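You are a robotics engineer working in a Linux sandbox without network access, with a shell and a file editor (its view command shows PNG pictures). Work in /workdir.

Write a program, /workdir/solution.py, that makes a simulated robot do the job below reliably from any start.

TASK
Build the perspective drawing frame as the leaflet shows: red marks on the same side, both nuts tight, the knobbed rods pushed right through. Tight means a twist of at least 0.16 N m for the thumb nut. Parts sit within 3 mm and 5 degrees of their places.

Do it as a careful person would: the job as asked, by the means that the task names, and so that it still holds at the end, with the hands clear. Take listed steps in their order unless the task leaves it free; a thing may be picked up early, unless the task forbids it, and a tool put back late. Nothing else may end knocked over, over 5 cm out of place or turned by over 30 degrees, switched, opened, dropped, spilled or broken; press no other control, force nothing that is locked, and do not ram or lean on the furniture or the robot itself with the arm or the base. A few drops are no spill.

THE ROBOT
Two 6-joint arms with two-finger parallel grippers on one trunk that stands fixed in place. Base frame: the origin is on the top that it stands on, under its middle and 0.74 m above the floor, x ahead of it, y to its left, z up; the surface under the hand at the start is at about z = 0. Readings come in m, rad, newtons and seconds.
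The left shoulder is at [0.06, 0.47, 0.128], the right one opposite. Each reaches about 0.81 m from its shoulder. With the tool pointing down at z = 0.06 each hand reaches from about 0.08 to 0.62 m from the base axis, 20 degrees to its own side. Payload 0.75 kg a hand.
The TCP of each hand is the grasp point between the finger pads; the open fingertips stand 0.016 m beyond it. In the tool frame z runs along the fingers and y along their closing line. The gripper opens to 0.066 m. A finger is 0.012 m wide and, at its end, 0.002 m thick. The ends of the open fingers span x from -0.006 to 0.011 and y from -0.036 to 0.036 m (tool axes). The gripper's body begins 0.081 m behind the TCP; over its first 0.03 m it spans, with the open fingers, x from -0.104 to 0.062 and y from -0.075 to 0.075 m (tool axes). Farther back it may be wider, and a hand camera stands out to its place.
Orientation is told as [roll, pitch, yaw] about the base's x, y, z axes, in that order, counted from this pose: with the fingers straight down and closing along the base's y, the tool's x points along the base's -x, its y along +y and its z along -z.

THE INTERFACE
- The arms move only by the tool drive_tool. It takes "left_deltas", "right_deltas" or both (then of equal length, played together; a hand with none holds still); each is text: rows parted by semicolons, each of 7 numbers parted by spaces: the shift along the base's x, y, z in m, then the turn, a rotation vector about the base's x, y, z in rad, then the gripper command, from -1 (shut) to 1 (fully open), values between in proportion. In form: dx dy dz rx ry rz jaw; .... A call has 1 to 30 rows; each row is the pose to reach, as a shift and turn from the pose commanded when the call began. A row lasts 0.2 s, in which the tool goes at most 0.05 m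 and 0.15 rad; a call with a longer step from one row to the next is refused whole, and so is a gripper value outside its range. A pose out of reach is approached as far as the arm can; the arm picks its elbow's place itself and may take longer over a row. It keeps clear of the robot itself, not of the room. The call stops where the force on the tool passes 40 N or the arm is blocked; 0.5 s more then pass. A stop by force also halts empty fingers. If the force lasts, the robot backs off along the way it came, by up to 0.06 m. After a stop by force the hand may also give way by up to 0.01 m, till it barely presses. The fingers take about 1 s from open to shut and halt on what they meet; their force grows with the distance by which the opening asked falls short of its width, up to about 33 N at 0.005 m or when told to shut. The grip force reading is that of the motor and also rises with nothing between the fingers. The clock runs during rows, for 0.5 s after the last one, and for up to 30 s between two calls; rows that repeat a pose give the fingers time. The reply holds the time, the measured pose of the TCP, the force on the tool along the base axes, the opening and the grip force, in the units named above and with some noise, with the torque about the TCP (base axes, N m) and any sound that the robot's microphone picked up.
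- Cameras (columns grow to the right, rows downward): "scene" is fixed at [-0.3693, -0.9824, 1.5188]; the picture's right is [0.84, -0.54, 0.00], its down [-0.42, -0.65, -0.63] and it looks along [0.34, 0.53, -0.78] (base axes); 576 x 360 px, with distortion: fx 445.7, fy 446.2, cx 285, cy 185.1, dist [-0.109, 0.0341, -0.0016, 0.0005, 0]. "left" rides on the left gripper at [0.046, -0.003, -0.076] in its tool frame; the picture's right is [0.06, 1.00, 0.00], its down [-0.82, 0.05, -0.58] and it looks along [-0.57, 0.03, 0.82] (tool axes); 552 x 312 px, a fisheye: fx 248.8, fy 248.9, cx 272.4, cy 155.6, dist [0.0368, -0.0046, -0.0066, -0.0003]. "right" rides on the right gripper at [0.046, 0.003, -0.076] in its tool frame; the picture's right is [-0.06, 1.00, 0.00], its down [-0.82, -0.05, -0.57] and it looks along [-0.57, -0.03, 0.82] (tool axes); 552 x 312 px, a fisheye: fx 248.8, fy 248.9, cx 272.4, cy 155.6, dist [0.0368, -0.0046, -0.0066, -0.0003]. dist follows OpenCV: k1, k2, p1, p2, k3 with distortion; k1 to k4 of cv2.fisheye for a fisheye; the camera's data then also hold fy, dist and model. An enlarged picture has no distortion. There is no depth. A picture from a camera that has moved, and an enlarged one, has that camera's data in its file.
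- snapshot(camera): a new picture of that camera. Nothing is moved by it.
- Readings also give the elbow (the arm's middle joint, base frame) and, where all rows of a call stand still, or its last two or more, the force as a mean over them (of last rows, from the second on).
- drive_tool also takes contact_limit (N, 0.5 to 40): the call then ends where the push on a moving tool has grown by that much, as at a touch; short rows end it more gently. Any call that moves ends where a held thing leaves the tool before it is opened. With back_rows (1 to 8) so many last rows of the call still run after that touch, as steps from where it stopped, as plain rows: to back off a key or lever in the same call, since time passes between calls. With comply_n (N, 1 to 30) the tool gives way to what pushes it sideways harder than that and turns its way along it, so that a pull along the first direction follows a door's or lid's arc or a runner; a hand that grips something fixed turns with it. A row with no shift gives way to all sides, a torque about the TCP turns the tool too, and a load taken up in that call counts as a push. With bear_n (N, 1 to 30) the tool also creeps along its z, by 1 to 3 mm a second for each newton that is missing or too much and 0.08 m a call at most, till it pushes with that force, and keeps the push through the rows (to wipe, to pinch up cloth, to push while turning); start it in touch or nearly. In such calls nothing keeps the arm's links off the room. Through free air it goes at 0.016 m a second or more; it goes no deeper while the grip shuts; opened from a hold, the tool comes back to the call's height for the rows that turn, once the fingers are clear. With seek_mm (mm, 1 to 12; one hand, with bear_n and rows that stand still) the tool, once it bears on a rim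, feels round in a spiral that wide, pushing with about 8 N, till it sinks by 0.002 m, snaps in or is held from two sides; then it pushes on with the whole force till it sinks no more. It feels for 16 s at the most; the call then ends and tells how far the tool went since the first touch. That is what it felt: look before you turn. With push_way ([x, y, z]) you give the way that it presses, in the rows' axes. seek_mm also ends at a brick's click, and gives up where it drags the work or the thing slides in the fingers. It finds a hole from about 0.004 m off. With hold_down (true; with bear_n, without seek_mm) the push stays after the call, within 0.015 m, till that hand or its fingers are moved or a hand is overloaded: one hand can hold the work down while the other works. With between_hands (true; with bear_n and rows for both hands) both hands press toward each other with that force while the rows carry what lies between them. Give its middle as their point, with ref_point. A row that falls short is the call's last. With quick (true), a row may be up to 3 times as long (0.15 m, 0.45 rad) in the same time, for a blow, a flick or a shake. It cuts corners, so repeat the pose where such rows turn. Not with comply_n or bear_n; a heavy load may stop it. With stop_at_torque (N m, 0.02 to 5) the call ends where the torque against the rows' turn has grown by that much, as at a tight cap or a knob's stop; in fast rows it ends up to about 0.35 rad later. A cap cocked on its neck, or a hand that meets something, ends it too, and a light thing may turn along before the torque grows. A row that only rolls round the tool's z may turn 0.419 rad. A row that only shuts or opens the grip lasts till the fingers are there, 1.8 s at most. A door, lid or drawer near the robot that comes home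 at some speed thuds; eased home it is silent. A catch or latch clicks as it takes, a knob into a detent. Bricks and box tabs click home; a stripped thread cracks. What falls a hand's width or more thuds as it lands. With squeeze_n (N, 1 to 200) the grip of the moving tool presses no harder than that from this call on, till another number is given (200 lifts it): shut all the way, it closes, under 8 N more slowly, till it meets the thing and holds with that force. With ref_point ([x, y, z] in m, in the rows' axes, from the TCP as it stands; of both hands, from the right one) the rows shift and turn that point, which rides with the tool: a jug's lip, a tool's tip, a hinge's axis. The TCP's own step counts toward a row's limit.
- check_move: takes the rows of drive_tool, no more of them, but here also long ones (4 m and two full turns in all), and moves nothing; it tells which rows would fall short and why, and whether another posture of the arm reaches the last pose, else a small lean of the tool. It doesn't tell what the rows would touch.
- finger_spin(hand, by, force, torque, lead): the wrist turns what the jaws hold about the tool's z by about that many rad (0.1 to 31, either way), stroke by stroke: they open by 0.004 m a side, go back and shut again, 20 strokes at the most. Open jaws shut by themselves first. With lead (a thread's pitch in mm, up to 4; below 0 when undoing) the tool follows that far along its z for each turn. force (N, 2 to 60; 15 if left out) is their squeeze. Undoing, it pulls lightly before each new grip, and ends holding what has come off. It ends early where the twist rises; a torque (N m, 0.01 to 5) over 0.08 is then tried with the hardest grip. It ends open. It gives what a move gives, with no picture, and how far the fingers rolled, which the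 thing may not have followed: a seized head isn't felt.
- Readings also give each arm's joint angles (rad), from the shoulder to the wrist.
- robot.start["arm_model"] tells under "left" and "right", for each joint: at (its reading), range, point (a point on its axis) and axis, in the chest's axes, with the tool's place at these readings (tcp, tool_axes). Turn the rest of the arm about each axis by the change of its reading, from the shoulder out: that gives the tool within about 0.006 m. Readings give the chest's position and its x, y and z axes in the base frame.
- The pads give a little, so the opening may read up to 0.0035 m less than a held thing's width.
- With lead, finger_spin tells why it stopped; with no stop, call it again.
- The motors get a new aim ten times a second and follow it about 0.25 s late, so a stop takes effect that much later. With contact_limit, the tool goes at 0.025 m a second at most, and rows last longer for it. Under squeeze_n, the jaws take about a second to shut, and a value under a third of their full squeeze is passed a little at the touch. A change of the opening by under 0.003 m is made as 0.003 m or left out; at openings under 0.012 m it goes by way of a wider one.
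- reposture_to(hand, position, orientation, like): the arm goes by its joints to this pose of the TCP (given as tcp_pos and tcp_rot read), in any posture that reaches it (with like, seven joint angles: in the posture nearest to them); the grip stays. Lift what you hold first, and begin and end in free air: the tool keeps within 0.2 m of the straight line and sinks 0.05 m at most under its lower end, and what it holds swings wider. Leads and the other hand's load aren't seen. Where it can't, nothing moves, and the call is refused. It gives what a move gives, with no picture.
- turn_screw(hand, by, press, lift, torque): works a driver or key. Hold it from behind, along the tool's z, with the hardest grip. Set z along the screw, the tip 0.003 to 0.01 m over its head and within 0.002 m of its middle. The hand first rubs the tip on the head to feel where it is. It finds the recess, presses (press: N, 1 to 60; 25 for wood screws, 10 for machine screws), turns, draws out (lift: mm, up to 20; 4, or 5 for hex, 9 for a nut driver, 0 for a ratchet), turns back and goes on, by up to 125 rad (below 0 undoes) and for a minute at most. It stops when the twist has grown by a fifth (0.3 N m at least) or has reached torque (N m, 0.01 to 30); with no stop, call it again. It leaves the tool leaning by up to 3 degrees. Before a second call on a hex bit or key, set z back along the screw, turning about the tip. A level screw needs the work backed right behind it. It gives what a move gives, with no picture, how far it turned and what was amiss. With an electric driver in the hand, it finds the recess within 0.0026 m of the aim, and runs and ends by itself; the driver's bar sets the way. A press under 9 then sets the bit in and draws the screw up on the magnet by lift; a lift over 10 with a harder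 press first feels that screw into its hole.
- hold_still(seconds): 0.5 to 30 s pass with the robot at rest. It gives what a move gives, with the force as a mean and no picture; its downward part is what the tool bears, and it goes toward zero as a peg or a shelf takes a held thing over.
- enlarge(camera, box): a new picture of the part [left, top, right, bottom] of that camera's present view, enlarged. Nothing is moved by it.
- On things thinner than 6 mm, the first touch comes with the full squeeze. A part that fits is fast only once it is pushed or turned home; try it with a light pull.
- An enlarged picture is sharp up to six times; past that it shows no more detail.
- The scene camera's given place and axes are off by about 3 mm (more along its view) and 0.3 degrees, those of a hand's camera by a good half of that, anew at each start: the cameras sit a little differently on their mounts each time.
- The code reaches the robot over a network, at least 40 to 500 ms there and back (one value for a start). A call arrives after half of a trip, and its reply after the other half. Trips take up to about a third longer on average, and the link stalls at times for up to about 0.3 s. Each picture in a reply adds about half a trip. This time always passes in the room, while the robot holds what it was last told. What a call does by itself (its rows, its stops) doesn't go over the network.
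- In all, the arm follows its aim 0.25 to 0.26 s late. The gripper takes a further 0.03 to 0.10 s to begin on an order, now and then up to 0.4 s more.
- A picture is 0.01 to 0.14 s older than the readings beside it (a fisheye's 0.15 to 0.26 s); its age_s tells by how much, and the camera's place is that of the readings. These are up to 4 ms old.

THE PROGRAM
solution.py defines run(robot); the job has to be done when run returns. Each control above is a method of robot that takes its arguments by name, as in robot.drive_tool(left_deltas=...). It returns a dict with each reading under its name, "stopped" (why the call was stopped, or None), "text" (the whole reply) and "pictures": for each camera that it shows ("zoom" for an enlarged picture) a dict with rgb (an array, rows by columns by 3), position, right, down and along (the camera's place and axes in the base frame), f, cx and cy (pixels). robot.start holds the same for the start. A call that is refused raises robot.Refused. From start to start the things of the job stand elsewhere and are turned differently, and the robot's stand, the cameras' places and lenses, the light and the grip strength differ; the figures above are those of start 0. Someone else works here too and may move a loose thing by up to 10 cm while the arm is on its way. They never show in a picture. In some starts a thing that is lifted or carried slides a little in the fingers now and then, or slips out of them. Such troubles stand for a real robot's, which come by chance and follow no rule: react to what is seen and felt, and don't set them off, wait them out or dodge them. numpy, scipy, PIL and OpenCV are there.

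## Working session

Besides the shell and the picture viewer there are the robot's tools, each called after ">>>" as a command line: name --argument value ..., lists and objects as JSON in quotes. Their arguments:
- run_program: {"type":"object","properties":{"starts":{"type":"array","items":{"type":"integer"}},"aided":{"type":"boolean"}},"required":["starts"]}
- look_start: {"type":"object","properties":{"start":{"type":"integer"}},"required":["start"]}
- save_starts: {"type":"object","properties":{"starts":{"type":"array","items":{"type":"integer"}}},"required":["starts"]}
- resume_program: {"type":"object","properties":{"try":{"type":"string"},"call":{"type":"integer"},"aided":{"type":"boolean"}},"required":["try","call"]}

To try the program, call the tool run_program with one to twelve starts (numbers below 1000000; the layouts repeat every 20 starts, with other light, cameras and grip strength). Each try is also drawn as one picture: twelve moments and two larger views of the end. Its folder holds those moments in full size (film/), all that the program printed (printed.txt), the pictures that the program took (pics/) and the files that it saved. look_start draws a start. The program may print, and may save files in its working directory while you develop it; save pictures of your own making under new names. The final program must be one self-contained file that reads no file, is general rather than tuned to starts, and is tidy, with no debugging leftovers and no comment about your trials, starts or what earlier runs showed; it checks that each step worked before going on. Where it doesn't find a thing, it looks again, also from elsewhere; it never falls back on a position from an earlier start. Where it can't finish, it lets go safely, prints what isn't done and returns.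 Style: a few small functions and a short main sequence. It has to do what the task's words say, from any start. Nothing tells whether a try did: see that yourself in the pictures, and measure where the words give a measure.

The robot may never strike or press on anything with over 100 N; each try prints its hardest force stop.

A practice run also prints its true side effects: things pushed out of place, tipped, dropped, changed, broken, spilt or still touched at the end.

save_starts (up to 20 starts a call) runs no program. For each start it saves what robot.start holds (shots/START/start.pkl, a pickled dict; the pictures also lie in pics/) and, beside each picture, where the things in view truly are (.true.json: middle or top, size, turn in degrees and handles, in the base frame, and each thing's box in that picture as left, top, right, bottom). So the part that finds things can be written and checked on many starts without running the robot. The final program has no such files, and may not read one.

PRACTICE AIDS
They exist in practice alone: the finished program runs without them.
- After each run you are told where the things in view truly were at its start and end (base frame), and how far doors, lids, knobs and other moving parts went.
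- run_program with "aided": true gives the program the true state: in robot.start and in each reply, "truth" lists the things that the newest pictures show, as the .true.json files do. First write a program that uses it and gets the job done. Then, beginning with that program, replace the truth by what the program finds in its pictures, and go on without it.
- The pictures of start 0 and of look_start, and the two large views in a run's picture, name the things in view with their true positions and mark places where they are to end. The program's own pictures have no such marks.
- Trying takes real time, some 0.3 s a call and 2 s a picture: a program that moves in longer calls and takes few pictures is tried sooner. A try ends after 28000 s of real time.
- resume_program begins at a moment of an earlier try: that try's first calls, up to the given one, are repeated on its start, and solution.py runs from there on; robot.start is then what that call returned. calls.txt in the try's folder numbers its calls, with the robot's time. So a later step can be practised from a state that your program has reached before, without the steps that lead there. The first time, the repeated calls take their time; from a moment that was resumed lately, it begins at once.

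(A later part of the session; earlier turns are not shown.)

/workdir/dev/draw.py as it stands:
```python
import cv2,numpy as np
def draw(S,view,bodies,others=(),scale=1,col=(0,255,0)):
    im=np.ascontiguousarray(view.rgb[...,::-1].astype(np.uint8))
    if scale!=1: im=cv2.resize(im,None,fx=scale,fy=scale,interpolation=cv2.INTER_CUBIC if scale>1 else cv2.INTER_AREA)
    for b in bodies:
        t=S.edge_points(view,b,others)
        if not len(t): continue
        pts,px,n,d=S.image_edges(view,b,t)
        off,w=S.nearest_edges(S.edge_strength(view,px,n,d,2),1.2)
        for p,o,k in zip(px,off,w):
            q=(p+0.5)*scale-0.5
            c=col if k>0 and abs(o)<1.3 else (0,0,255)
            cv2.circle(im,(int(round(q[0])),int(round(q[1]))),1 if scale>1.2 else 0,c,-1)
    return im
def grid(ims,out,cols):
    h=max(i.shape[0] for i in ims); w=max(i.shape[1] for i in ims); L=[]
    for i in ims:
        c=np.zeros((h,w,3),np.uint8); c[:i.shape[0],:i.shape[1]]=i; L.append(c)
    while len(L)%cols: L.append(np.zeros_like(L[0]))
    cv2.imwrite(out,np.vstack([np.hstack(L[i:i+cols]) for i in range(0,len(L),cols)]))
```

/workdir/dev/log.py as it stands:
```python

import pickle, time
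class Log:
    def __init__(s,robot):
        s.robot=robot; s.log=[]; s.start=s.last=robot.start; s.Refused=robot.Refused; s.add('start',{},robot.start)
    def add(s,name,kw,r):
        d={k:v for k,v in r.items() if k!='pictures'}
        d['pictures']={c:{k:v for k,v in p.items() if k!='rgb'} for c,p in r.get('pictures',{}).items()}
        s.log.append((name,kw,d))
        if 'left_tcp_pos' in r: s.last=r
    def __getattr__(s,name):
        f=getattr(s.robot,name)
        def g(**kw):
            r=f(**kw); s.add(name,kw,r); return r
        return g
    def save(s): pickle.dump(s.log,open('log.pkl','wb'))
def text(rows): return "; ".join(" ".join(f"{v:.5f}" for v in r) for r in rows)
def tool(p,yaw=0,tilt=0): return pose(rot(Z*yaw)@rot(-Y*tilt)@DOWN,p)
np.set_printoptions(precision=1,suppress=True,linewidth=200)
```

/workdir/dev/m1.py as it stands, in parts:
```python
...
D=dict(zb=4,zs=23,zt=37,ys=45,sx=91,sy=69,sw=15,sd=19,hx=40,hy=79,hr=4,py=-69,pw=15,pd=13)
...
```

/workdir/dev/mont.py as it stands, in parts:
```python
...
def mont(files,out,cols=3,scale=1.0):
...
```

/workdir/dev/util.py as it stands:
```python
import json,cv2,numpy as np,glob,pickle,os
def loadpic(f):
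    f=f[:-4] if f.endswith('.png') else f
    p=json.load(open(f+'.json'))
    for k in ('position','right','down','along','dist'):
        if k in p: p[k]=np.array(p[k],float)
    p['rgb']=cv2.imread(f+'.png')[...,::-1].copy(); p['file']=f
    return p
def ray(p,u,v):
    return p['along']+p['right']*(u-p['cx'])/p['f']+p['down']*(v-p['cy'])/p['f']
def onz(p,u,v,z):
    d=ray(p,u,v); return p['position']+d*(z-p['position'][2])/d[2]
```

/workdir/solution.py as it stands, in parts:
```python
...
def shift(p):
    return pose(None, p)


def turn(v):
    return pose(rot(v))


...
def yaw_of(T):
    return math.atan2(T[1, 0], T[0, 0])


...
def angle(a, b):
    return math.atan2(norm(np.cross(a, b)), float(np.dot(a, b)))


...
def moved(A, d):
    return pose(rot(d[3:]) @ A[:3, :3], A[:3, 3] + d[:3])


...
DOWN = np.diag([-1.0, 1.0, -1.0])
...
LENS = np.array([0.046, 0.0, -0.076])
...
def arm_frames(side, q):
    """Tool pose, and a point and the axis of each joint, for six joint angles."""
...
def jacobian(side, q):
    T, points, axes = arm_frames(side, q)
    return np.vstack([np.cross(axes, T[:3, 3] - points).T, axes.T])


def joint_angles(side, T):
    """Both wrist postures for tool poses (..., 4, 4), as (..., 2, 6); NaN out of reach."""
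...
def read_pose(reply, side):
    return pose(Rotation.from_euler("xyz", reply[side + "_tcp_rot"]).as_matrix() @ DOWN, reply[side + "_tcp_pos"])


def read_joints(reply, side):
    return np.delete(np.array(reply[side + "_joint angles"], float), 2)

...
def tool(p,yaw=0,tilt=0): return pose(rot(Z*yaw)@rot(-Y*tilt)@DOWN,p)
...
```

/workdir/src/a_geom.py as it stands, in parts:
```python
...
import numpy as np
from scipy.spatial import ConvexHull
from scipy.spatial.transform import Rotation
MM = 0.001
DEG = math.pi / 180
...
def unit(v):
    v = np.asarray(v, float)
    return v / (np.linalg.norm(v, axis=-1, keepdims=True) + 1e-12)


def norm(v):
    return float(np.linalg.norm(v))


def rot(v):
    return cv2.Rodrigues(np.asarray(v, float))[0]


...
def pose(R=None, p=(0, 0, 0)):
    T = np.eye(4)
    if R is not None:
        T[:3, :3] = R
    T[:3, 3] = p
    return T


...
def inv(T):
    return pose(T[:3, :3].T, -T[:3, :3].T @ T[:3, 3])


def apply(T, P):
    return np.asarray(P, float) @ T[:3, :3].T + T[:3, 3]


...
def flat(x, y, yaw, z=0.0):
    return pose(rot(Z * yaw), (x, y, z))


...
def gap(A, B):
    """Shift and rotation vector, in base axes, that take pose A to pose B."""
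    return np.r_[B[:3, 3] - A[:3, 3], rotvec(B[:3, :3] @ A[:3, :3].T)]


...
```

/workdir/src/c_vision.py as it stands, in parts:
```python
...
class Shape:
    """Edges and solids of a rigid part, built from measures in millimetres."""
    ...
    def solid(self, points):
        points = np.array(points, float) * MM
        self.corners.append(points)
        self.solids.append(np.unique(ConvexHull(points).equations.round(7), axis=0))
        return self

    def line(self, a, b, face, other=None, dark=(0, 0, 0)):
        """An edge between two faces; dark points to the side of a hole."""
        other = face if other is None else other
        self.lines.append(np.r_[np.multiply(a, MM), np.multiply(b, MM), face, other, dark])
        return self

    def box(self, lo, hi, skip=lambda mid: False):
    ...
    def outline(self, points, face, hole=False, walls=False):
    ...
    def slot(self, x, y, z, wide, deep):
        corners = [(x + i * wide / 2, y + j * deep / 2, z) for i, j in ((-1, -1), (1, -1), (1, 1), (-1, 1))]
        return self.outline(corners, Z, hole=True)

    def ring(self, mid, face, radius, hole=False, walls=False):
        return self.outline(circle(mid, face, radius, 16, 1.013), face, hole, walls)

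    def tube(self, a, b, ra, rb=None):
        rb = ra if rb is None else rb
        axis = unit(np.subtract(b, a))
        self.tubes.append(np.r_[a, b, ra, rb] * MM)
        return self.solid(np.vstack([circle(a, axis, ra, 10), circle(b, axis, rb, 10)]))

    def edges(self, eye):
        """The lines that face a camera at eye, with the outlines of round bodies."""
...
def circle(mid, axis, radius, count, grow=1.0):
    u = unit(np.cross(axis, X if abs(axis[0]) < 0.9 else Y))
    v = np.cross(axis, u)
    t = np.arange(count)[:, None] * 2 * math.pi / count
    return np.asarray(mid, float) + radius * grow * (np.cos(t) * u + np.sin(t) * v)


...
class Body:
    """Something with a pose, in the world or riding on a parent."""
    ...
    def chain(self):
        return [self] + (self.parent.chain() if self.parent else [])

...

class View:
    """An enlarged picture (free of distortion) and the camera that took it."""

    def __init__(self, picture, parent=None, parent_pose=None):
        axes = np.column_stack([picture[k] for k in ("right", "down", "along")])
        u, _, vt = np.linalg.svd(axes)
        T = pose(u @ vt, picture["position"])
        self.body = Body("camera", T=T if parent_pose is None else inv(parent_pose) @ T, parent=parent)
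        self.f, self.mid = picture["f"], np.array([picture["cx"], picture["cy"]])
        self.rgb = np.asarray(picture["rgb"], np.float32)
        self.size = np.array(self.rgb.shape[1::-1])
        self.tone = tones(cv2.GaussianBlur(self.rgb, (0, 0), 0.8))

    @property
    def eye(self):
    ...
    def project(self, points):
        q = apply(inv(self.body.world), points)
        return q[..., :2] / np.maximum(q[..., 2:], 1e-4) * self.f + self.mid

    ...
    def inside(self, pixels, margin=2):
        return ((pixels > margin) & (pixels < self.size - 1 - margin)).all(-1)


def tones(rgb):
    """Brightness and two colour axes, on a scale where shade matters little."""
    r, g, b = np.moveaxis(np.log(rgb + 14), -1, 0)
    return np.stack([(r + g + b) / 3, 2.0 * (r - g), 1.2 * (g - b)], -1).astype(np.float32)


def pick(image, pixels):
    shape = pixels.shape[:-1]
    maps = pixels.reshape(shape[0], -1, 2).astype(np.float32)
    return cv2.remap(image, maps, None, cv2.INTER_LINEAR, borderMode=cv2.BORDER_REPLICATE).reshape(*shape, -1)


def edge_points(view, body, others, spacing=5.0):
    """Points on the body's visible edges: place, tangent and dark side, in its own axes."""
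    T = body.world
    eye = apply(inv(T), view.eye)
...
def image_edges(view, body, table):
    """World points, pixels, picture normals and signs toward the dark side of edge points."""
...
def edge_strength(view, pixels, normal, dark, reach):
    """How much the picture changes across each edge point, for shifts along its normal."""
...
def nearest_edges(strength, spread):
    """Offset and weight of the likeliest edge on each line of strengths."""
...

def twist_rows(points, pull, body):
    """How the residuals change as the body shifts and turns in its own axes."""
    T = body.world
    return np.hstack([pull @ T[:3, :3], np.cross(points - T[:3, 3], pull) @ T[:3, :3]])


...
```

>>> run_program --starts '[1]' --aided true

```text
start 1: the program crashed; ended at 116 s after 58 calls; force stops 0; side effects: none; picture: runs/006_start1/film.png
truly, at the start (base frame, m): weighted base board middle [0.309, 0.025, 0.019], turned -92.0 degrees; drilled upright middle [0.291, 0.362, 0.09], turned -106.0 degrees; drilled upright middle [0.273, 0.299, 0.09], turned -106.0 degrees; plain grid rod middle [0.222, 0.384, 0.085], turned -106.0 degrees; plain grid rod middle [0.21, 0.341, 0.085], turned -106.0 degrees; plain grid rod middle [0.198, 0.297, 0.085], turned -106.0 degrees; sight post middle [0.371, 0.189, 0.031], turned 121.0 degrees; peep sight middle [0.187, 0.25, 0.043], turned -106.0 degrees; knobbed grid rod middle [0.221, -0.251, 0.02], turned 164.0 degrees; knobbed grid rod middle [0.269, -0.264, 0.02], turned 164.0 degrees; head rail middle [0.132, -0.128, 0.008], turned -95.0 degrees; thumb nut middle [0.346, -0.181, 0.009], turned 34.0 degrees; thumb nut middle [0.368, -0.232, 0.009], turned -156.0 degrees; notched rest middle [0.246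, -0.254, 0.012], turned -106.0 degrees; drilled stand middle [0.238, 0.304, 0.015], turned -106.0 degrees; leaflet middle [0.583, 0.017, 0.133], turned -90.0 degrees
truly, at the end (base frame, m): weighted base board middle [0.309, 0.025, 0.019], turned -92.0 degrees; drilled upright middle [0.291, 0.362, 0.09], turned -106.0 degrees; drilled upright middle [0.273, 0.299, 0.09], turned -106.0 degrees; plain grid rod middle [0.222, 0.384, 0.085], turned -106.0 degrees; plain grid rod middle [0.21, 0.341, 0.085], turned -106.0 degrees; plain grid rod middle [0.198, 0.297, 0.085], turned -106.0 degrees; sight post middle [0.371, 0.189, 0.031], turned 121.0 degrees; peep sight middle [0.187, 0.25, 0.043], turned -106.0 degrees; knobbed grid rod middle [0.221, -0.251, 0.02], turned 164.0 degrees; knobbed grid rod middle [0.269, -0.264, 0.02], turned 164.0 degrees; head rail middle [0.132, -0.128, 0.008], turned -95.0 degrees; thumb nut middle [0.346, -0.181, 0.009], turned 34.0 degrees; thumb nut middle [0.368, -0.232, 0.009], turned -156.0 degrees; leaflet middle [0.583, 0.017, 0.133], turned -90.0 degrees; notched rest middle [0.246, -0.254, 0.012], turned -106.0 degrees; drilled stand middle [0.238, 0.304, 0.015], turned -106.0 degrees
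5.2, 1.8]
same1     q-qc [-9.7 -3.2 -6.6 10.   4.7 -6.6] mm [1.9 1.3 3.4] F [-1.0, 1.4, 0.7]
same1     q-qc [-8.3 -7.5 -0.6 11.9 -2.  -5.3] mm [1.  0.8 3.5] F [0.1, -0.8, 1.3]
same1     q-qc [-9.9 -5.5 -3.1 10.9 -0.4 -6.8] mm [1.9 1.1 3.4] F [-0.3, 0.6, 0.8]
same1     q-qc [ -9.2  -3.3  -3.1  10.    1.4 -11.2] mm [1.7 1.2 2.4] F [-1.1, 2.7, 0.7]
step2     q-qc [ -9.3  -3.9  -5.8  12.    0.7 -13.2] mm [1.8 0.5 3.5] F [-0.3, 0.5, 1.3]
step2     q-qc [ -9.9  -0.7  -5.7  12.    6.4 -13.7] mm [1.4 1.3 2.1] F [-1.3, 3.7, -0.8]
step2     q-qc [-10.3  -3.   -6.6  11.1   1.5 -13.1] mm [2.4 0.8 3.3] F [0.4, 0.2, 1.3]
step2     q-qc [-11.3  -4.8  -3.5  13.2   0.  -10.1] mm [2.1 1.1 3.2] F [1.4, 0.1, 1.3]
same-1    q-qc [-3.7 19.4  4.7 20.4  5.6  1.5] mm [-2.4 -0.9 -9.9] F [0.0, -0.1, -2.4]
same-1    q-qc [-3.4 23.   1.  19.4  7.8 -0.2] mm [ -2.   -1.3 -10.4] F [0.5, -0.9, -1.6]
same-1    q-qc [-1.1 20.5  8.3 14.5  3.9  2. ] mm [ -2.6  -0.6 -11.5] F [-0.2, -0.8, -1.6]
same-1    q-qc [-1.4 20.   1.  16.4  4.7  3.8] mm [-2.  -1.8 -9.1] F [1.5, -3.7, -0.6]
step2     q-qc [-3.9 20.5  0.6 18.3  9.7  2.2] mm [-1.9 -0.7 -9.2] F [-0.4, -0.7, -2.4]
step2     q-qc [-2.4 19.   3.9 13.1  6.  -1.4] mm [-1.6 -0.5 -9.6] F [0.5, -1.0, -1.2]
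step2     q-qc [-0.7 19.2  4.8 15.1  2.9  0.3] mm [ -2.2  -1.5 -10. ] F [1.2, -1.9, -0.4]
step2     q-qc [-2.3 18.3  2.8 17.   2.8 -1.3] mm [-1.7 -1.6 -9. ] F [1.7, -2.7, -1.2]
q [1024.3  442.4 1197.4  -21.7  802.1   33.7]
arrive    q-qc [-11.5  -3.9  18.6  28.2  -3.1 -26.8] mm [ 0.9  4.2 -5.2] F [-2.0, 3.0, -0.5]
Traceback (most recent call last):
  File "solution.py", line 185, in run
    play(line(fk(q+d))); play([fk(q+A*(1-(i//2)/12)*(-1)**(i//2)) for i in range(24)]+[G],'dith2')
                         ~~~~^^^^^^^^^^^^^^^^^^^^^^^^^^^^^^^^^^^^^^^^^^^^^^^^^^^^^^^^^^^^^^^^^^^^^
  File "solution.py", line 168, in play
    r=L.drive_tool(**{h+'_deltas':text([[*gap(C[0],T),1] for T in Ts])},**kw); C[0]=Ts[-1]
  File "solution.py", line 158, in g
    r=f(**kw); s.add(name,kw,r); return r
Refused: row 3 steps farther than a row can; nothing moved
```

```bash
cd /workdir; head -62 runs/006*/printed.txt | cut -c1-200
```

```text
q [ 913.7  285.4 1282.9   -0.  1573.2   13.7]
arrive    q-qc [-12.5  -3.9   6.8  16.1   5.8   1.6] mm [ 0.1  3.6 -0.3] F [-1.9, 5.1, -2.4]
dith2     q-qc [-6.1  9.   0.1 12.1  0.8 -3. ] mm [ 0.5 -0.2 -4. ] F [0.4, -0.4, -0.7]
dith2     q-qc [-6.4  7.8  0.2 12.1  2.9 -5.4] mm [ 0.3  0.3 -3.5] F [0.9, -0.4, -1.3]
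dith2     q-qc [-5.5 10.9 -3.4 12.1  3.4 -4.5] mm [ 0.5 -0.6 -3.8] F [0.3, -2.8, -0.3]
dith2     q-qc [-6.6  5.2 -2.6 14.   0.3 -3.5] mm [ 0.6 -0.6 -1.5] F [0.3, -2.6, 1.5]
dith3     q-qc [-4.7  4.9 -0.5 12.  -1.5 -1.7] mm [ 0.2 -0.8 -2. ] F [1.7, -2.1, 1.2]
dith3     q-qc [-5.5  3.1  1.1 14.  -2.4 -6.5] mm [ 0.  -0.6 -1.7] F [2.3, -3.5, 2.0]
dith3     q-qc [-4.7  7.5 -1.  14.1  5.3 -3.6] mm [-0.8 -0.2 -3. ] F [0.2, -0.4, -1.1]
dith3     q-qc [-6.8  4.5 -2.9 16.1  7.3 -6.6] mm [-0.5  0.3 -1.1] F [-0.4, 0.1, -0.2]
[ 15.    2.7 -70.8  15.   68.   25. ]
samedir   q-qc [-0.5 19.5 -9.4 16.3  5.6  2.6] mm [-1.1 -3.5 -5.8] F [5.1, -5.4, 1.8]
[ 15.    2.7 -70.8  15.   68.   25. ]
samedir   q-qc [-0.6 -2.5 -3.6 16.   1.9 -1.6] mm [-2.2 -1.9  2.2] F [0.3, -2.0, 2.6]
[ 15.    2.7 -70.8  15.   68.   25. ]
samedir   q-qc [-1.  -3.2 -2.5 14.   1.6 -1.9] mm [-1.9 -1.4  2.2] F [0.8, -1.5, 2.2]
[ 15.    2.7 -70.8  15.   68.   25. ]
samedir   q-qc [ -0.9  20.4 -10.8  16.3   6.1   2.2] mm [-0.8 -3.6 -5.8] F [5.2, -5.0, 2.1]
down1     q-qc [-1.3 17.2 -6.  16.2  4.5  1.7] mm [-1.2 -2.8 -5.8] F [3.9, -5.6, 1.8]
down1     q-qc [-1.8 16.4 -7.2 16.2  4.5  1.2] mm [-0.9 -2.8 -5.1] F [3.3, -4.7, 1.2]
down1     q-qc [-1.8 16.8 -8.8 16.2  3.7  1.1] mm [-0.6 -3.2 -4.8] F [3.7, -5.7, 2.1]
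down1     q-qc [ -2.2  17.3 -12.1  16.2   6.6   0.8] mm [-0.4 -3.2 -4. ] F [3.8, -5.0, 2.1]
down1     q-qc [-1.6 15.9 -4.3 16.2  2.2  1.2] mm [-1.1 -2.7 -5.7] F [3.4, -5.8, 1.0]
down1     q-qc [-1.7 16.3 -8.  16.2  5.5  1.1] mm [-1.  -2.8 -4.8] F [2.6, -5.2, 1.8]
same1     q-qc [-9.7 -3.2 -6.6 10.   4.7 -6.6] mm [1.9 1.3 3.4] F [-1.0, 1.4, 0.7]
same1     q-qc [-8.3 -7.5 -0.6 11.9 -2.  -5.3] mm [1.  0.8 3.5] F [0.1, -0.8, 1.3]
same1     q-qc [-9.9 -5.5 -3.1 10.9 -0.4 -6.8] mm [1.9 1.1 3.4] F [-0.3, 0.6, 0.8]
same1     q-qc [ -9.2  -3.3  -3.1  10.    1.4 -11.2] mm [1.7 1.2 2.4] F [-1.1, 2.7, 0.7]
step2     q-qc [ -9.3  -3.9  -5.8  12.    0.7 -13.2] mm [1.8 0.5 3.5] F [-0.3, 0.5, 1.3]
step2     q-qc [ -9.9  -0.7  -5.7  12.    6.4 -13.7] mm [1.4 1.3 2.1] F [-1.3, 3.7, -0.8]
step2     q-qc [-10.3  -3.   -6.6  11.1   1.5 -13.1] mm [2.4 0.8 3.3] F [0.4, 0.2, 1.3]
step2     q-qc [-11.3  -4.8  -3.5  13.2   0.  -10.1] mm [2.1 1.1 3.2] F [1.4, 0.1, 1.3]
same-1    q-qc [-3.7 19.4  4.7 20.4  5.6  1.5] mm [-2.4 -0.9 -9.9] F [0.0, -0.1, -2.4]
same-1    q-qc [-3.4 23.   1.  19.4  7.8 -0.2] mm [ -2.   -1.3 -10.4] F [0.5, -0.9, -1.6]
same-1    q-qc [-1.1 20.5  8.3 14.5  3.9  2. ] mm [ -2.6  -0.6 -11.5] F [-0.2, -0.8, -1.6]
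same-1    q-qc [-1.4 20.   1.  16.4  4.7  3.8] mm [-2.  -1.8 -9.1] F [1.5, -3.7, -0.6]
step2     q-qc [-3.9 20.5  0.6 18.3  9.7  2.2] mm [-1.9 -0.7 -9.2] F [-0.4, -0.7, -2.4]
step2     q-qc [-2.4 19.   3.9 13.1  6.  -1.4] mm [-1.6 -0.5 -9.6] F [0.5, -1.0, -1.2]
step2     q-qc [-0.7 19.2  4.8 15.1  2.9  0.3] mm [ -2.2  -1.5 -10. ] F [1.2, -1.9, -0.4]
step2     q-qc [-2.3 18.3  2.8 17.   2.8 -1.3] mm [-1.7 -1.6 -9. ] F [1.7, -2.7, -1.2]
q [1024.3  442.4 1197.4  -21.7  802.1   33.7]
arrive    q-qc [-11.5  -3.9  18.6  28.2  -3.1 -26.8] mm [ 0.9  4.2 -5.2] F [-2.0, 3.0, -0.5]
Traceback (most recent call last):
  File "solution.py", line 185, in run
    play(line(fk(q+d))); play([fk(q+A*(1-(i//2)/12)*(-1)**(i//2)) for i in range(24)]+[G],'dith2')
                         ~~~~^^^^^^^^^^^^^^^^^^^^^^^^^^^^^^^^^^^^^^^^^^^^^^^^^^^^^^^^^^^^^^^^^^^^^
  File "solution.py", line 168, in play
    r=L.drive_tool(**{h+'_deltas':text([[*gap(C[0],T),1] for T in Ts])},**kw); C[0]=Ts[-1]
  File "solution.py", line 158, in g
    r=f(**kw); s.add(name,kw,r); return r
Refused: row 3 steps farther than a row can; nothing moved
```

```bash
cd /workdir
python3 - <<'E'
s=open('/workdir/src/c_vision.py').read()
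s=s[:s.index('def twist_rows')]
s+='''def pixel_rates(view, body, points, free):
    """How the pixels of the body's points move as each free body shifts and turns in its own axes."""
    C = view.body.world
    q = apply(inv(C), points)
    pull = (C[:3, :2].T[None] - (q[:, :2] / q[:, 2:])[:, :, None] * C[:3, 2]) * (view.f / q[:, 2])[:, None, None]
    blocks = [np.zeros((len(points), 2, 0))]
    for other in free:
        T = other.world
        sign = (other in body.chain()) - (other in view.body.chain())
        blocks += [sign * pull @ T[:3, :3], sign * np.cross((points - T[:3, 3])[:, None], pull) @ T[:3, :3]]
    return np.concatenate(blocks, -1)


def spread(shift_mm, turn_deg):
    """A pose covariance from the spreads along and about a body's own axes."""
    return np.diag(np.maximum(np.r_[np.broadcast_to(shift_mm, 3) * MM, np.broadcast_to(turn_deg, 3) * DEG], 1e-6) ** 2)


class Fit:
    """Moves the free bodies, each within its covariance, till shapes and pictures agree."""

    def __init__(self, pairs, free, others=()):
        self.pairs, self.bodies, self.others = pairs, list(free), others
        self.first = [b.T.copy() for b in free]
        self.cov = block_diag(*free.values()) if free else np.zeros((0, 0))
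        self.prior = np.linalg.inv(self.cov)
        self.found, self.seen = {}, {}

    def place(self, poses):
        for body, T in zip(self.bodies, poses):
            body.T = T.copy()

    def nudge(self, change):
        self.place([b.T @ pose(rot(d[3:]), d[:3]) for b, d in zip(self.bodies, change.reshape(-1, 6))])

    def gone(self):
        return np.array([gap(np.eye(4), inv(T) @ b.T) for T, b in zip(self.first, self.bodies)]).reshape(-1)

    def share(self, body=None):
        """The part of the visible edges that was found in the pictures."""
        bodies = list(self.seen) if body is None else [body]
        return sum(self.found.get(b, 0) for b in bodies) / max(sum(self.seen.get(b, 0) for b in bodies), 12)

    def refine(self, reaches=(6, 4, 3, 2, 2)):
        for step, reach in enumerate(reaches):
            if step % 2 == 0:
                tables = [edge_points(view, body, self.others) for view, body in self.pairs]
            rows, offsets, weights, self.found, self.seen = [], [], [], {}, {}
            for (view, body), table in zip(self.pairs, tables):
                if not len(table):
                    continue
                points, pixels, normal, dark = image_edges(view, body, table)
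                offset, worth = nearest_edges(edge_strength(view, pixels, normal, dark, reach), 0.6 * reach)
                weight = table[:, 9] * np.where(dark != 0, 2.0, 1.0)
                self.found[body] = self.found.get(body, 0) + weight[(worth > 0) & (np.abs(offset) < 1.3)].sum()
                self.seen[body] = self.seen.get(body, 0) + weight.sum()
                rows.append((pixel_rates(view, body, points, self.bodies) * normal[:, :, None]).sum(1))
                offsets.append(offset)
                weights.append(worth * weight)
            if not rows or not self.bodies:
                continue
            J, offset, weight = np.vstack(rows), np.concatenate(offsets), np.concatenate(weights)
            gone, change = self.gone(), np.zeros(len(self.prior))
            for scale in (0.6 * reach, 0.35 * reach, 0.25 * reach):
                w = weight / (1 + ((offset - J @ change) / max(scale, 0.6)) ** 2) ** 2 / max(0.5 * reach, 1.2) ** 2
                self.cov = np.linalg.inv(J.T @ (J * w[:, None]) + self.prior)
                change = self.cov @ (J.T @ (w * offset) - self.prior @ gone)
            self.nudge(change)
        return self

    def guesses(self, count):
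        """Changes of the free poses, drawn from their covariance, under which many edges meet edges."""
        sets = []
        for view, body in self.pairs:
            table = edge_points(view, body, self.others, 9.0)
            if len(table):
                points, pixels, normal, dark = image_edges(view, body, table)
                slant = np.round(np.arctan2(normal[:, 1], normal[:, 0]) / math.pi * 8).astype(int) % 8
                sets.append((view, pixels, pixel_rates(view, body, points, self.bodies), slant,
                             table[:, 9] * np.where(dark != 0, 3.0, 1.0)))
        if not sets:
            return []
        root = np.linalg.cholesky(np.linalg.inv(self.prior))
        effect = np.vstack([rates.reshape(-1, len(root)) for _, _, rates, _, _ in sets]) @ root
        _, gain, ways = np.linalg.svd(effect / math.sqrt(len(effect) / 2), full_matrices=False)
        if gain[0] < 2.0:
            return []
        root, rng = root @ ways.T, np.random.default_rng(0)

        def scores(draws, blur):
            total = -0.004 * (draws ** 2).sum(1) * sum(s[4].sum() for s in sets)
            for view, pixels, rates, slant, weight in sets:
                at = pixels + ((draws @ root.T) @ rates.reshape(-1, len(root)).T).reshape(len(draws), -1, 2)
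                maps = view.edge_maps(blur)
                at = np.clip(at / 2, 0, np.array(maps.shape[:0:-1]) - 1).astype(int)
                total = total + maps[slant, at[..., 1], at[..., 0]] @ weight
            return total

        draws = rng.normal(size=(2500, len(gain))) * 1.3 * np.clip(gain / 4, 0, 1)
        for blur in [b for b in (14, 8, 5) if b < gain[0]] + [3, 2]:
            order = draws[np.argsort(-scores(draws, blur))[:250]]
            best = []
            while len(order) and len(best) < 30:
                best.append(order[0])
                order = order[np.linalg.norm((order - order[0]) * gain, axis=1) > 0.8 * blur]
            draws = np.repeat(best, 50, 0)
            jitter = rng.normal(size=draws.shape) * np.minimum(0.45 * blur / gain, 0.6) * np.clip(gain / 2, 0, 1)
            draws = draws + jitter * (np.arange(len(draws)) % 50 > 0)[:, None]
        best = np.array(best)
        apart = [d for i, d in enumerate(best) if i == 0 or np.linalg.norm((best[:i] - d) * gain, axis=1).min() > 4]
        return [root @ d for d in apart[:count]]

    def search(self, count=3):
        """Refine from the present poses and from a few good guesses, and keep the best."""
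        results = []
        for change in [np.zeros(len(self.prior))] + self.guesses(count):
            self.place(self.first)
            self.nudge(change)
            self.refine((7, 5, 3, 2))
            gone = self.gone()
            results.append((self.share() - 0.002 * gone @ self.prior @ gone, [b.T for b in self.bodies]))
        self.place(max(results, key=lambda r: r[0])[1])
        return self.refine((3, 2, 2))
'''
s=s.replace('''        self.tone = tones(cv2.GaussianBlur(self.rgb, (0, 0), 0.8))
''','''        self.tone = tones(cv2.GaussianBlur(self.rgb, (0, 0), 0.8))
        self.maps = {}
''')
s=s.replace('''        return ((pixels > margin) & (pixels < self.size - 1 - margin)).all(-1)
''','''        return ((pixels > margin) & (pixels < self.size - 1 - margin)).all(-1)

    def edge_maps(self, blur):
        """For eight slants, at half size: how near an edge of that slant is, within blur pixels."""
        if not self.maps:
            tone = cv2.GaussianBlur(self.tone, (0, 0), 0.8)
            gx, gy = (cv2.Sobel(tone, cv2.CV_32F, 1 - k, k, scale=0.25) for k in (0, 1))
            xx, xy, yy = (gx * gx).sum(-1), (gx * gy).sum(-1), (gy * gy).sum(-1)
            size, slant = np.hypot(xx - yy, 2 * xy) ** 0.5, np.arctan2(2 * xy, xx - yy)
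            size = np.maximum(size - cv2.blur(size, (9, 9)) - 0.012, 0)
            self.maps[0] = [(size / (size + 0.03) * np.clip(3 * np.cos(slant - k * math.pi / 4) - 1.8, 0, 1))
                            .astype(np.float32) for k in range(8)]
        if blur not in self.maps:
            disc = cv2.getStructuringElement(cv2.MORPH_ELLIPSE, (blur // 2 * 2 + 1,) * 2)
            self.maps[blur] = np.array([cv2.GaussianBlur(cv2.dilate(m, disc), (0, 0), 0.4 * blur)[::2, ::2]
                                        for m in self.maps[0]])
        return self.maps[blur]
''')
open('/workdir/src/c_vision.py','w').write(s)
s=open('/workdir/src/a_geom.py').read()
s=s.replace('from scipy.spatial import ConvexHull','from scipy.linalg import block_diag\nfrom scipy.spatial import ConvexHull')
open('/workdir/src/a_geom.py','w').write(s)
E
cat > dev/base.py <<'E'
import sys,types,glob,time; sys.path.insert(0,'/workdir/dev')
from util import *; from draw import *
S=types.ModuleType('S'); exec(compile(''.join(open(f).read() for f in sorted(glob.glob('/workdir/src/[a-y]_*.py'))),'sol','exec'),S.__dict__)
globals().update({k:v for k,v in S.__dict__.items() if not k.startswith('__')})
np.set_printoptions(precision=2,suppress=True,linewidth=200)
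U=np.r_[[MM]*3,[DEG]*3]
def dims(mk,D,items,keys,iters=5):
    """items: (view, body, free, others)"""
    for it in range(iters):
        H=np.zeros((len(keys),)*2); g=np.zeros(len(keys)); sh=mk(D); alts=[mk({**D,key:D[key]+1e-2}) for key in keys]
        for v,body,free,others in items:
            body.shape=sh
            F=Fit([(v,body)],free,others).refine((4,3,2,2))
            t=edge_points(v,body,others); pts,px,n,d=image_edges(v,body,t)
            off,w=nearest_edges(edge_strength(v,px,n,d,6 if it<2 else 3),4 if it<2 else 2); w=w*t[:,9]/(1+(off/(4 if it<2 else 1.5))**2)**2
            eye=apply(inv(body.world),v.eye); L0=sh.edges(eye)
            a,b=L0[:,:3],L0[:,3:6]; u=b-a
            s=np.clip(((t[:,None,:3]-a)*u).sum(-1)/(u*u).sum(-1),0,1); dist=np.linalg.norm(a+s[...,None]*u-t[:,None,:3],axis=-1)+1e-3*(1-np.abs(t[:,3:6]@unit(u).T)); k=dist.argmin(1); s=s[np.arange(len(k)),k][:,None]
            J=[]
            for alt in alts:
                L1=alt.edges(eye)
                if len(L1)!=len(L0): J.append(np.zeros(len(k))); continue
                P1=L1[k,:3]*(1-s)+L1[k,3:6]*s; P0=L0[k,:3]*(1-s)+L0[k,3:6]*s
                J.append(((v.project(apply(body.world,P1))-v.project(apply(body.world,P0)))*n).sum(1)/1e-2)
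            J=np.array(J).T
            K=(pixel_rates(v,body,pts,list(free))*n[:,:,None]).sum(1); A=np.linalg.inv(K.T@(K*w[:,None])+F.prior); B=J.T@(K*w[:,None])
            H+=J.T@(J*w[:,None])-B@A@B.T; g+=J.T@(w*off)-B@A@K.T@(w*off)
        dl=np.linalg.solve(H+np.eye(len(keys))*0.3,g)
        for key,x in zip(keys,dl): D[key]=round(D[key]+x,3)
    for it in items: it[1].shape=mk(D)
    print({k:(round(float(D[k]),2),round(float(s),2)) for k,s in zip(keys,np.sqrt(np.diag(np.linalg.inv(H+np.eye(len(keys))*0.01))))})
E
cat > src/d_parts.py <<'E'


# ---------------------------------------------------------------- the parts (millimetres)

def board_shape():
    shape = Shape().box((-120, -100, 8), (120, 100, 25), lambda m: m[1] == 100 and m[2] > 20 or (m[2], m[1]) == (25, 0))
    shape.box((-120, 40, 25), (120, 100, 37), lambda m: m[2] == 25 and m[1] != 40)
    for s in (-1, 1):
        shape.line((120 * s, -100, 25), (120 * s, 40, 25), Z, X * s).slot(91 * s, 65, 37, 14, 18)
    for x in (-40, 0, 40):
        shape.ring((x, 75, 36.5), Z, 3.4, hole=True)
    return shape.slot(0, -75, 25, 14.4, 10.4)


def stand_shape():
    return Shape().box((-100, -60, 0), (100, 60, 30), lambda m: m[2] == 0).slot(55, 35, 30, 14.4, 10.4)


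def rest_shape():
    shape = Shape().box((-85, -45, 0), (85, 45, 4), lambda m: m[2] < 4)
    for s in (-1, 1):
        shape.box((76 * s - 4, -45, 4), (76 * s + 4, 45, 23), lambda m: m[2] == 4)
    return shape


def upright_shape():
    shape = Shape().box((-11, -13, 0), (11, 13, 120)).box((-6.6, -8.6, -24), (6.6, 8.6, 0), lambda m: m[2] == 0)
    for s, z in itertools.product((-1, 1), (40, 80)):
        shape.ring((11 * s, 0, z), X * s, 6)
    return shape.tube((0, 0, 120), (0, 0, 143), 3).ring((0, 0, 144.5), Z, 2.6)


def rod_shape():
    shape = Shape().tube((0, 0, 5), (0, 0, 153), 2.5)
    return shape.tube((0, 0, 0), (0, 0, 5), 0.8, 2.5).tube((0, 0, 153), (0, 0, 158), 2.5, 0.8)


def rail_shape():
    shape = Shape().box((-108, -17, 0), (108, 17, 16))
    for x, y, r in ((-91, 0, 3.7), (91, 0, 3.7), (-40, 10, 3), (0, 10, 3), (40, 10, 3)):
        shape.ring((x, y, 16), Z, r, hole=True)
    return shape.outline([(-30, -17, 16), (30, -17, 16), (30, -8, 16), (-30, -8, 16)], Z)


def nut_shape():
    shape = Shape().tube((0, 0, 6), (0, 0, 17), 11.8).tube((0, 0, 0), (0, 0, 6), 7)
    return shape.ring((0, 0, 17), Z, 11.7).ring((0, 0, 17), Z, 3.2, hole=True)


def knobbed_shape():
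    shape = Shape().tube((0, 0, 5), (0, 0, 212), 2.5).tube((0, 0, 0), (0, 0, 5), 0.8, 2.5)
    return shape.tube((0, 0, 212), (0, 0, 230), 7.5).ring((0, 0, 212), -Z, 7.5, walls=True).ring((0, 0, 230), Z, 7.3, walls=True)


def post_shape():
    shape = Shape().box((-11, -8, 0), (11, 8, 47)).box((-6.9, -4.9, -14), (6.9, 4.9, 0), lambda m: m[2] == 0)
    return shape.slot(0, 0, 47, 12.6, 5.8)


def peep_shape():
    shape = Shape().box((-6, -2.5, 0), (6, 2.5, 24), lambda m: m[2] == 24)
    shape.solid(np.vstack([circle((0, y, 40), Y, 18, 16) for y in (-2.5, 2.5)]))
    for s in (-1, 1):
        shape.ring((0, 2.5 * s, 40), Y * s, 18, walls=True)
    return shape


def finger_shape(sign):
    """One finger, with its pad in the plane y = 0 of the tool."""
    rings = ((16, -6, 6, 3), (-30, -10, 14, 22), (-81, -16, 24, 42))
    return Shape().solid([(x, y * sign, z) for z, x0, x1, thick in rings for x in (x0, x1) for y in (0, thick)])
E
cat > dev/t1.py <<'E'
from base import *
board=Body('board',board_shape(),flat(.309,.025,-92*DEG))
files=sorted(glob.glob('runs/004_start1/pics/*zoom.png'))
for f in files[:7]+files[17:18]:
    v=View(loadpic(f)); T=v.body.T.copy(); t=time.time()
    F=Fit([(v,board)],{v.body:spread(8,3)}).search()
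    print(f[-12:],'%.2f'%F.share(),gap(T,v.body.T)/U,time.time()-t)
E
python3 dev/t1.py
```

```text
004_zoom.png 0.97 [ 9.05 -9.    5.26 -1.62  2.65  0.51] 0.18600082397460938
008_zoom.png 0.95 [ 7.73 -9.82  2.44 -1.03  2.52  0.73] 0.2005014419555664
012_zoom.png 0.86 [ 7.7  -7.15  5.7  -1.59  2.43  0.71] 0.1497180461883545
015_zoom.png 0.86 [ 6.8  -8.61  5.57 -0.93  2.75  0.36] 0.1418907642364502
019_zoom.png 0.93 [ 9.6  -8.88  6.15 -1.36  2.85  0.5 ] 0.1575312614440918
025_zoom.png 0.94 [ 9.78 -8.8   6.26 -1.36  2.84  0.52] 0.15393924713134766
032_zoom.png 0.94 [ 9.61 -8.83  6.08 -1.38  2.82  0.51] 0.1507701873779297
099_zoom.png 0.35 [-0.87 -4.19  4.04 -0.99  1.49 -1.04] 0.1282644271850586
```

```bash
cd /workdir; cat > src/e_arm.py <<'E'


# ---------------------------------------------------------------- one arm

OPEN = 0.066
DEAD_BAND = np.array([3.5, 11.0, 6.5, 3.0, 3.0, 6.0]) * MM


class Trouble(Exception):
    """A step did not work out."""


class Arm:
    """Drives one arm, allowing for joint friction and for what its readings are off by."""

    def __init__(self, robot, side):
        self.robot, self.side = robot, side
        self.hand = Body(side + " hand")
        self.fingers = [Body("finger", finger_shape(s), parent=self.hand) for s in (-1, 1)]
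        self.error = np.zeros(13)
        self.cov = np.diag(np.r_[np.array([1.5, 1.5, 1.5, 2, 2, 2, 0.8, 0.8, 0.8, 0.8]) * DEG, [2 * MM] * 3] ** 2)
        self.aim = read_pose(robot.start, side)
        self.mount = inv(self.aim) @ camera_pose(robot.start["pictures"][side])
        self.q = read_joints(robot.start, side)
        self.sag, self.band, self.way = np.zeros(6), DEAD_BAND.copy(), np.zeros(6)
        self.jaw, self.held = OPEN, None
        self.update(robot.start)

    def nearest(self, T):
        both = joint_angles(self.side, T)
        return both[np.argmin(np.abs(both - self.q).sum(1))]

    def update(self, reply):
        self.reply, self.opening = reply, reply[self.side + "_opening"]
        self.force = np.array(reply[self.side + "_force"], float)
        self.set_reading(read_pose(reply, self.side), read_joints(reply, self.side))
        for finger, s in zip(self.fingers, (-1, 1)):
            finger.T = shift(Y * s * self.opening / 2)

    def set_reading(self, T, joints):
        before, self.q = self.q, joints
        exact = self.nearest(T)
        if np.abs(exact - joints).max() < 0.03:
            self.q = exact
        self.cov[:6, :6] += np.eye(6) * (0.12 * DEG) ** 2 * norm(self.q - before)
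        self.hand.T = self.true_pose(self.q) @ inv(arm_frames(self.side, self.q)[0]) @ T

    def error_basis(self, q):
        """Joint errors for each unknown: six offsets, and sag in step with the hand's weight."""
        T, points, axes = arm_frames(self.side, q)
        load = (np.cross(apply(T, -0.1 * Z) - points, -Z) * axes).sum(1) / (1, 0.4, 0.3, 0.1, 0.1, 1)
        return np.hstack([np.eye(6), np.diag(load)[:, 1:5]])

    def true_joints(self, q):
        return q + self.error_basis(q) @ self.error[:10]

    def true_pose(self, q):
        T = arm_frames(self.side, self.true_joints(q))[0]
        return T @ shift(self.error[10:])

    def joints_for(self, T):
        """The joint readings at which the hand truly has this pose."""
        true = self.nearest(T @ shift(-self.error[10:]))
        if np.isnan(true).any():
            raise Trouble(f"a pose is out of the {self.side} arm's reach")
        return true - self.error_basis(true) @ self.error[:10]

    def pose_rates(self):
        R = self.hand.T[:3, :3]
        rates = block_diag(R.T, R.T) @ jacobian(self.side, self.true_joints(self.q)) @ self.error_basis(self.q)
        return np.hstack([rates, np.eye(6)[:, :3]])

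    def doubt(self):
        rates = self.pose_rates()
        return rates @ self.cov @ rates.T + spread(0.3, 0.06)

    def learn(self, before, cov):
        """Take in the hand pose that a fit found, starting from before, and its covariance."""
        seen = self.hand.T
        self.hand.T = before
        rates, doubt = self.pose_rates(), self.doubt()
        gain = self.cov @ rates.T @ np.linalg.inv(doubt)
        self.error = self.error + gain @ gap(np.eye(4), inv(before) @ seen)
        self.cov = self.cov - gain @ (doubt - cov) @ gain.T
        self.hand.T = seen

    def send(self, poses, jaws=None, **options):
        """Play commanded poses, in as many calls as they need. Returns why it stopped, if it did."""
        jaws = [self.jaw] * len(poses) if jaws is None else jaws
        rows, last = [], self.aim
        for T, jaw in zip(poses, jaws):
            d = gap(last, T)
            count = int(max(norm(d[:3]) / 0.045, norm(d[3:]) / 0.14)) + 1
            rows += [(moved(last, d * (k + 1) / count), jaw) for k in range(count)]
            last = T
        for first in range(0, len(rows), 30):
            batch = rows[first:first + 30]
            text = "; ".join(" ".join(f"{v:.5f}" for v in (*gap(self.aim, T), jaw / OPEN * 2 - 1)) for T, jaw in batch)
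            self.update(self.robot.drive_tool(**{self.side + "_deltas": text}, **options))
            self.aim, self.jaw = batch[-1]
            if self.reply["stopped"]:
                self.forget_aim()
                return self.reply["stopped"]
        return None

    def forget_aim(self):
        self.aim, self.way = arm_frames(self.side, self.q - self.sag)[0], np.zeros(6)

    def follow(self, joints, free=True, rest=1, **options):
        """Go through joint readings, leading each joint by its dead band in the way that it turns."""
        lead = np.clip(self.nearest(self.aim) + self.sag - self.q, -1.5 * self.band, 1.5 * self.band)
        last, start, way, poses = self.q.copy(), self.q.copy(), np.zeros(6), []
        for q in joints:
            turning = np.abs(q - last) > 0.6 * MM
            way[turning], last[turning] = np.sign(q - last)[turning], q[turning]
            lead = np.where(way * lead < self.band * np.abs(way), way * self.band, lead)
            poses.append(arm_frames(self.side, q + lead - self.sag)[0])
        stopped = self.send(poses + poses[-1:] * rest, **options)
        if free and not stopped:
            miss = np.clip(self.q - joints[-1], -0.02, 0.02) * (np.abs(self.q - start) > 4 * MM) * np.abs(way)
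            self.sag += 0.5 * miss
            self.band = np.clip(self.band - 0.2 * miss * way, 0.5 * DEAD_BAND, 2 * DEAD_BAND)
        return stopped

    def line(self, T, step=0.025):
        d = gap(self.hand.T, T)
        count = int(max(norm(d[:3]) / step, norm(d[3:]) / (4 * step))) + 1
        shares = [(k + 1) / count for k in range(count - 1)] + [1 - 0.3 / count, 1.0]
        return [self.joints_for(moved(self.hand.T, d * s)) for s in shares]

    def move(self, T, step=0.025, **options):
        return self.follow(self.line(T, step), **options)

    def settle(self, T, point=(0, 0, 0), axis=Z, within=0.5 * MM, along=1.5 * MM, tries=6):
        """Move until a point of the hand is this near its place, across and along an axis."""
        for _ in range(tries):
            miss = apply(T, point) - apply(self.hand.T, point)
            if norm(np.cross(miss, axis)) < within and abs(miss @ axis) < along and norm(gap(self.hand.T, T)[3:]) < DEG:
                return True
            self.move(T, rest=0)
        return False

    def grip(self, width, **options):
        self.send([self.aim], [float(np.clip(width, 0, OPEN))], **options)

    def picture(self, point, half_angle):
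        """An enlarged picture from the hand's camera toward a point."""
        ray = unit(apply(inv(self.hand.T @ self.mount), point))
        lens = self.robot.start["pictures"][self.side]
        height, width = lens["rgb"].shape[:2]
        u, v = unit(ray[:2]) * angle(ray, Z) * lens["f"] + (lens["cx"], lens["cy"])
        half = half_angle * lens["f"]
        u, v = np.clip(u, half, width - half), np.clip(v, 4, height - 4)
        tall = min(half, v, height - v)
        box = [int(round(k)) for k in (u - half, v - tall, u + half, v + tall)]
        picture = self.robot.enlarge(camera=self.side, box=box)["pictures"]["zoom"]
        read = camera_pose(picture) @ inv(self.mount)
        self.set_reading(read, self.q)
        return View(picture, self.hand, read)
E
python3 - <<'E'
s=open('/workdir/src/c_vision.py').read()
s=s.replace('''        axes = np.column_stack([picture[k] for k in ("right", "down", "along")])
        u, _, vt = np.linalg.svd(axes)
        T = pose(u @ vt, picture["position"])
''','''        T = camera_pose(picture)
''')
s=s.replace('''class View:''','''def camera_pose(picture):
    u, _, vt = np.linalg.svd(np.column_stack([picture[k] for k in ("right", "down", "along")]))
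    return pose(u @ vt, picture["position"])


class View:''')
open('/workdir/src/c_vision.py','w').write(s)
E
cat > dev/explore.py <<'E'

def truth(L,name,k=0):
    t=[x for x in L.start['truth'] if x['name']==name] if isinstance(L.start['truth'],list) else [x for x in L.start['truth']['things'] if x['name']==name]
    return t[k]
def tflat(L,name,k=0,z=0):
    t=truth(L,name,k); return flat(t['centre'][0],t['centre'][1],t['yaw']*DEG,z)
def viewpose(P,dist,yaw,tilt=0):
    R=rot(Z*yaw)@rot(-Y*tilt)@DOWN
    return pose(R,np.array(P)-R@np.array([-0.2,0,0.98])*dist-R@LENS)
SAVED=[]
def keep(view,bodies,others=()):
    SAVED.append(dict(rgb=view.rgb.astype(np.uint8),f=view.f,mid=view.mid,T=view.body.world,bodies=[(b.name,b.world) for b in bodies],others=[(b.name,b.world) for b in others]))
def look(arm,P,half,bodies,free={},others=()):
    v=arm.picture(P,half); before=arm.hand.T.copy()
    F=Fit([(v,b) for b in bodies],{arm.hand:arm.doubt(),**free},list(others)+arm.fingers).search()
    print(arm.side,'look',[(b.name,round(F.share(b),2)) for b in bodies],'innov',gap(before,arm.hand.T)/np.r_[[MM]*3,[DEG]*3],'f',v.f,v.mid)
    if F.share()>0.5: arm.learn(before,F.cov[:6,:6])
    else: arm.hand.T=before
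    keep(v,bodies+arm.fingers+[arm.hand],others); return v
def scene(L,P,half):
    p=L.start['pictures']['scene']; q=apply(inv(camera_pose(p)),P); uv=cv2.projectPoints(q[None],np.zeros(3),np.zeros(3),np.array([[p['f'],0,p['cx']],[0,p['fy'],p['cy']],[0,0,1]]),p['dist'])[0].ravel()
    w=half/q[2]*p['f']; box=[int(max(0,uv[0]-w)),int(max(0,uv[1]-w*.62)),int(min(575,uv[0]+w)),int(min(359,uv[1]+w*.62))]
    v=View(L.enlarge(camera='scene',box=box)['pictures']['zoom']); keep(v,[]); return v
def rep(arm,T,tag=''):
    print(tag,'miss',gap(T,arm.hand.T)/np.r_[[MM]*3,[DEG]*3],'F',arm.force,'tq',arm.reply[arm.side+'_torque'],'open',arm.opening,arm.reply['stopped'])
def run(robot):
    L=Log(robot)
    try: main(L)
    finally:
        L.save(); pickle.dump(SAVED,open('views.pkl','wb'))
E
cat > dev/mk.sh <<'E'
#!/bin/bash
cd /workdir; cat src/[a-y]_*.py dev/log.py dev/explore.py "$@" > solution.py; python3 -m py_compile solution.py
E
chmod +x dev/mk.sh
cat > dev/x1.py <<'E'
def main(L):
    a,b=Arm(L,'left'),Arm(L,'right')
    board=Body('board',board_shape(),flat(.309,.025,-92*DEG))
    a.move(tool([0.25,0.3,0.28],-0.7))
    for P,d,yaw,tilt in [([0.309,0.025,0.03],0.3,0.9,0.15),([0.35,-0.02,0.03],0.22,1.5,0.0)]:
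        T=viewpose(P,d,yaw,tilt); b.move(T); rep(b,T); look(b,P,0.55,[board])
    # stiffness
    b.grip(0); P=apply(board.T,(0.07,-0.02,0.025))
    T=tool(P+Z*0.03,1.0); b.move(T); rep(b,T); look(b,P,0.55,[board]); print(b.settle(T)); rep(b,T)
    scene(L,P+Z*0.1,0.2); scene(L,P+Z*0.05,0.08)
    for k in range(12):
        b.send([shift(-Z*0.004)@b.aim]); print('z',b.hand.T[2,3]*1e3,'F',b.force,b.reply['stopped'])
        if b.reply['stopped']: break
    b.move(tool(P+Z*0.05,1.0)); b.grip(OPEN)
    G=board.T@pose(rot(Z*math.pi)@DOWN,(0.06,0.07,0.043))
    T=shift(Z*0.035)@G; b.move(T); look(b,G[:3,3],0.5,[board]); print(b.settle(T)); rep(b,T); scene(L,G[:3,3]+Z*0.1,0.2); scene(L,G[:3,3]+Z*0.05,0.08)
    b.move(G,step=0.01); rep(b,G); b.grip(0); rep(b,G,'gripped'); print(b.reply['text'])
    for k in range(7):
        b.send([shift(-X*0.005)@b.aim,shift(-X*0.01)@b.aim]); rep(b,G,'drag')
    look(b,G[:3,3],0.6,[board],{board:spread((40,40,0),(0,0,15))}); print(board.T[:3,3]*1e3,yaw_of(board.T)/DEG)
    G=b.hand.T.copy(); c=board.T[:3,3].copy()
    for k in range(8):
        b.send([shift(c)@turn(Z*0.04*i)@shift(-c)@b.aim for i in (1,2)]); rep(b,G,'turn')
    look(b,G[:3,3],0.6,[board],{board:spread((30,30,0),(0,0,20))}); print(board.T[:3,3]*1e3,yaw_of(board.T)/DEG)
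    b.grip(OPEN); b.move(shift(Z*0.1)@b.hand.T)
E
dev/mk.sh dev/x1.py
```

```text
(no output)
```

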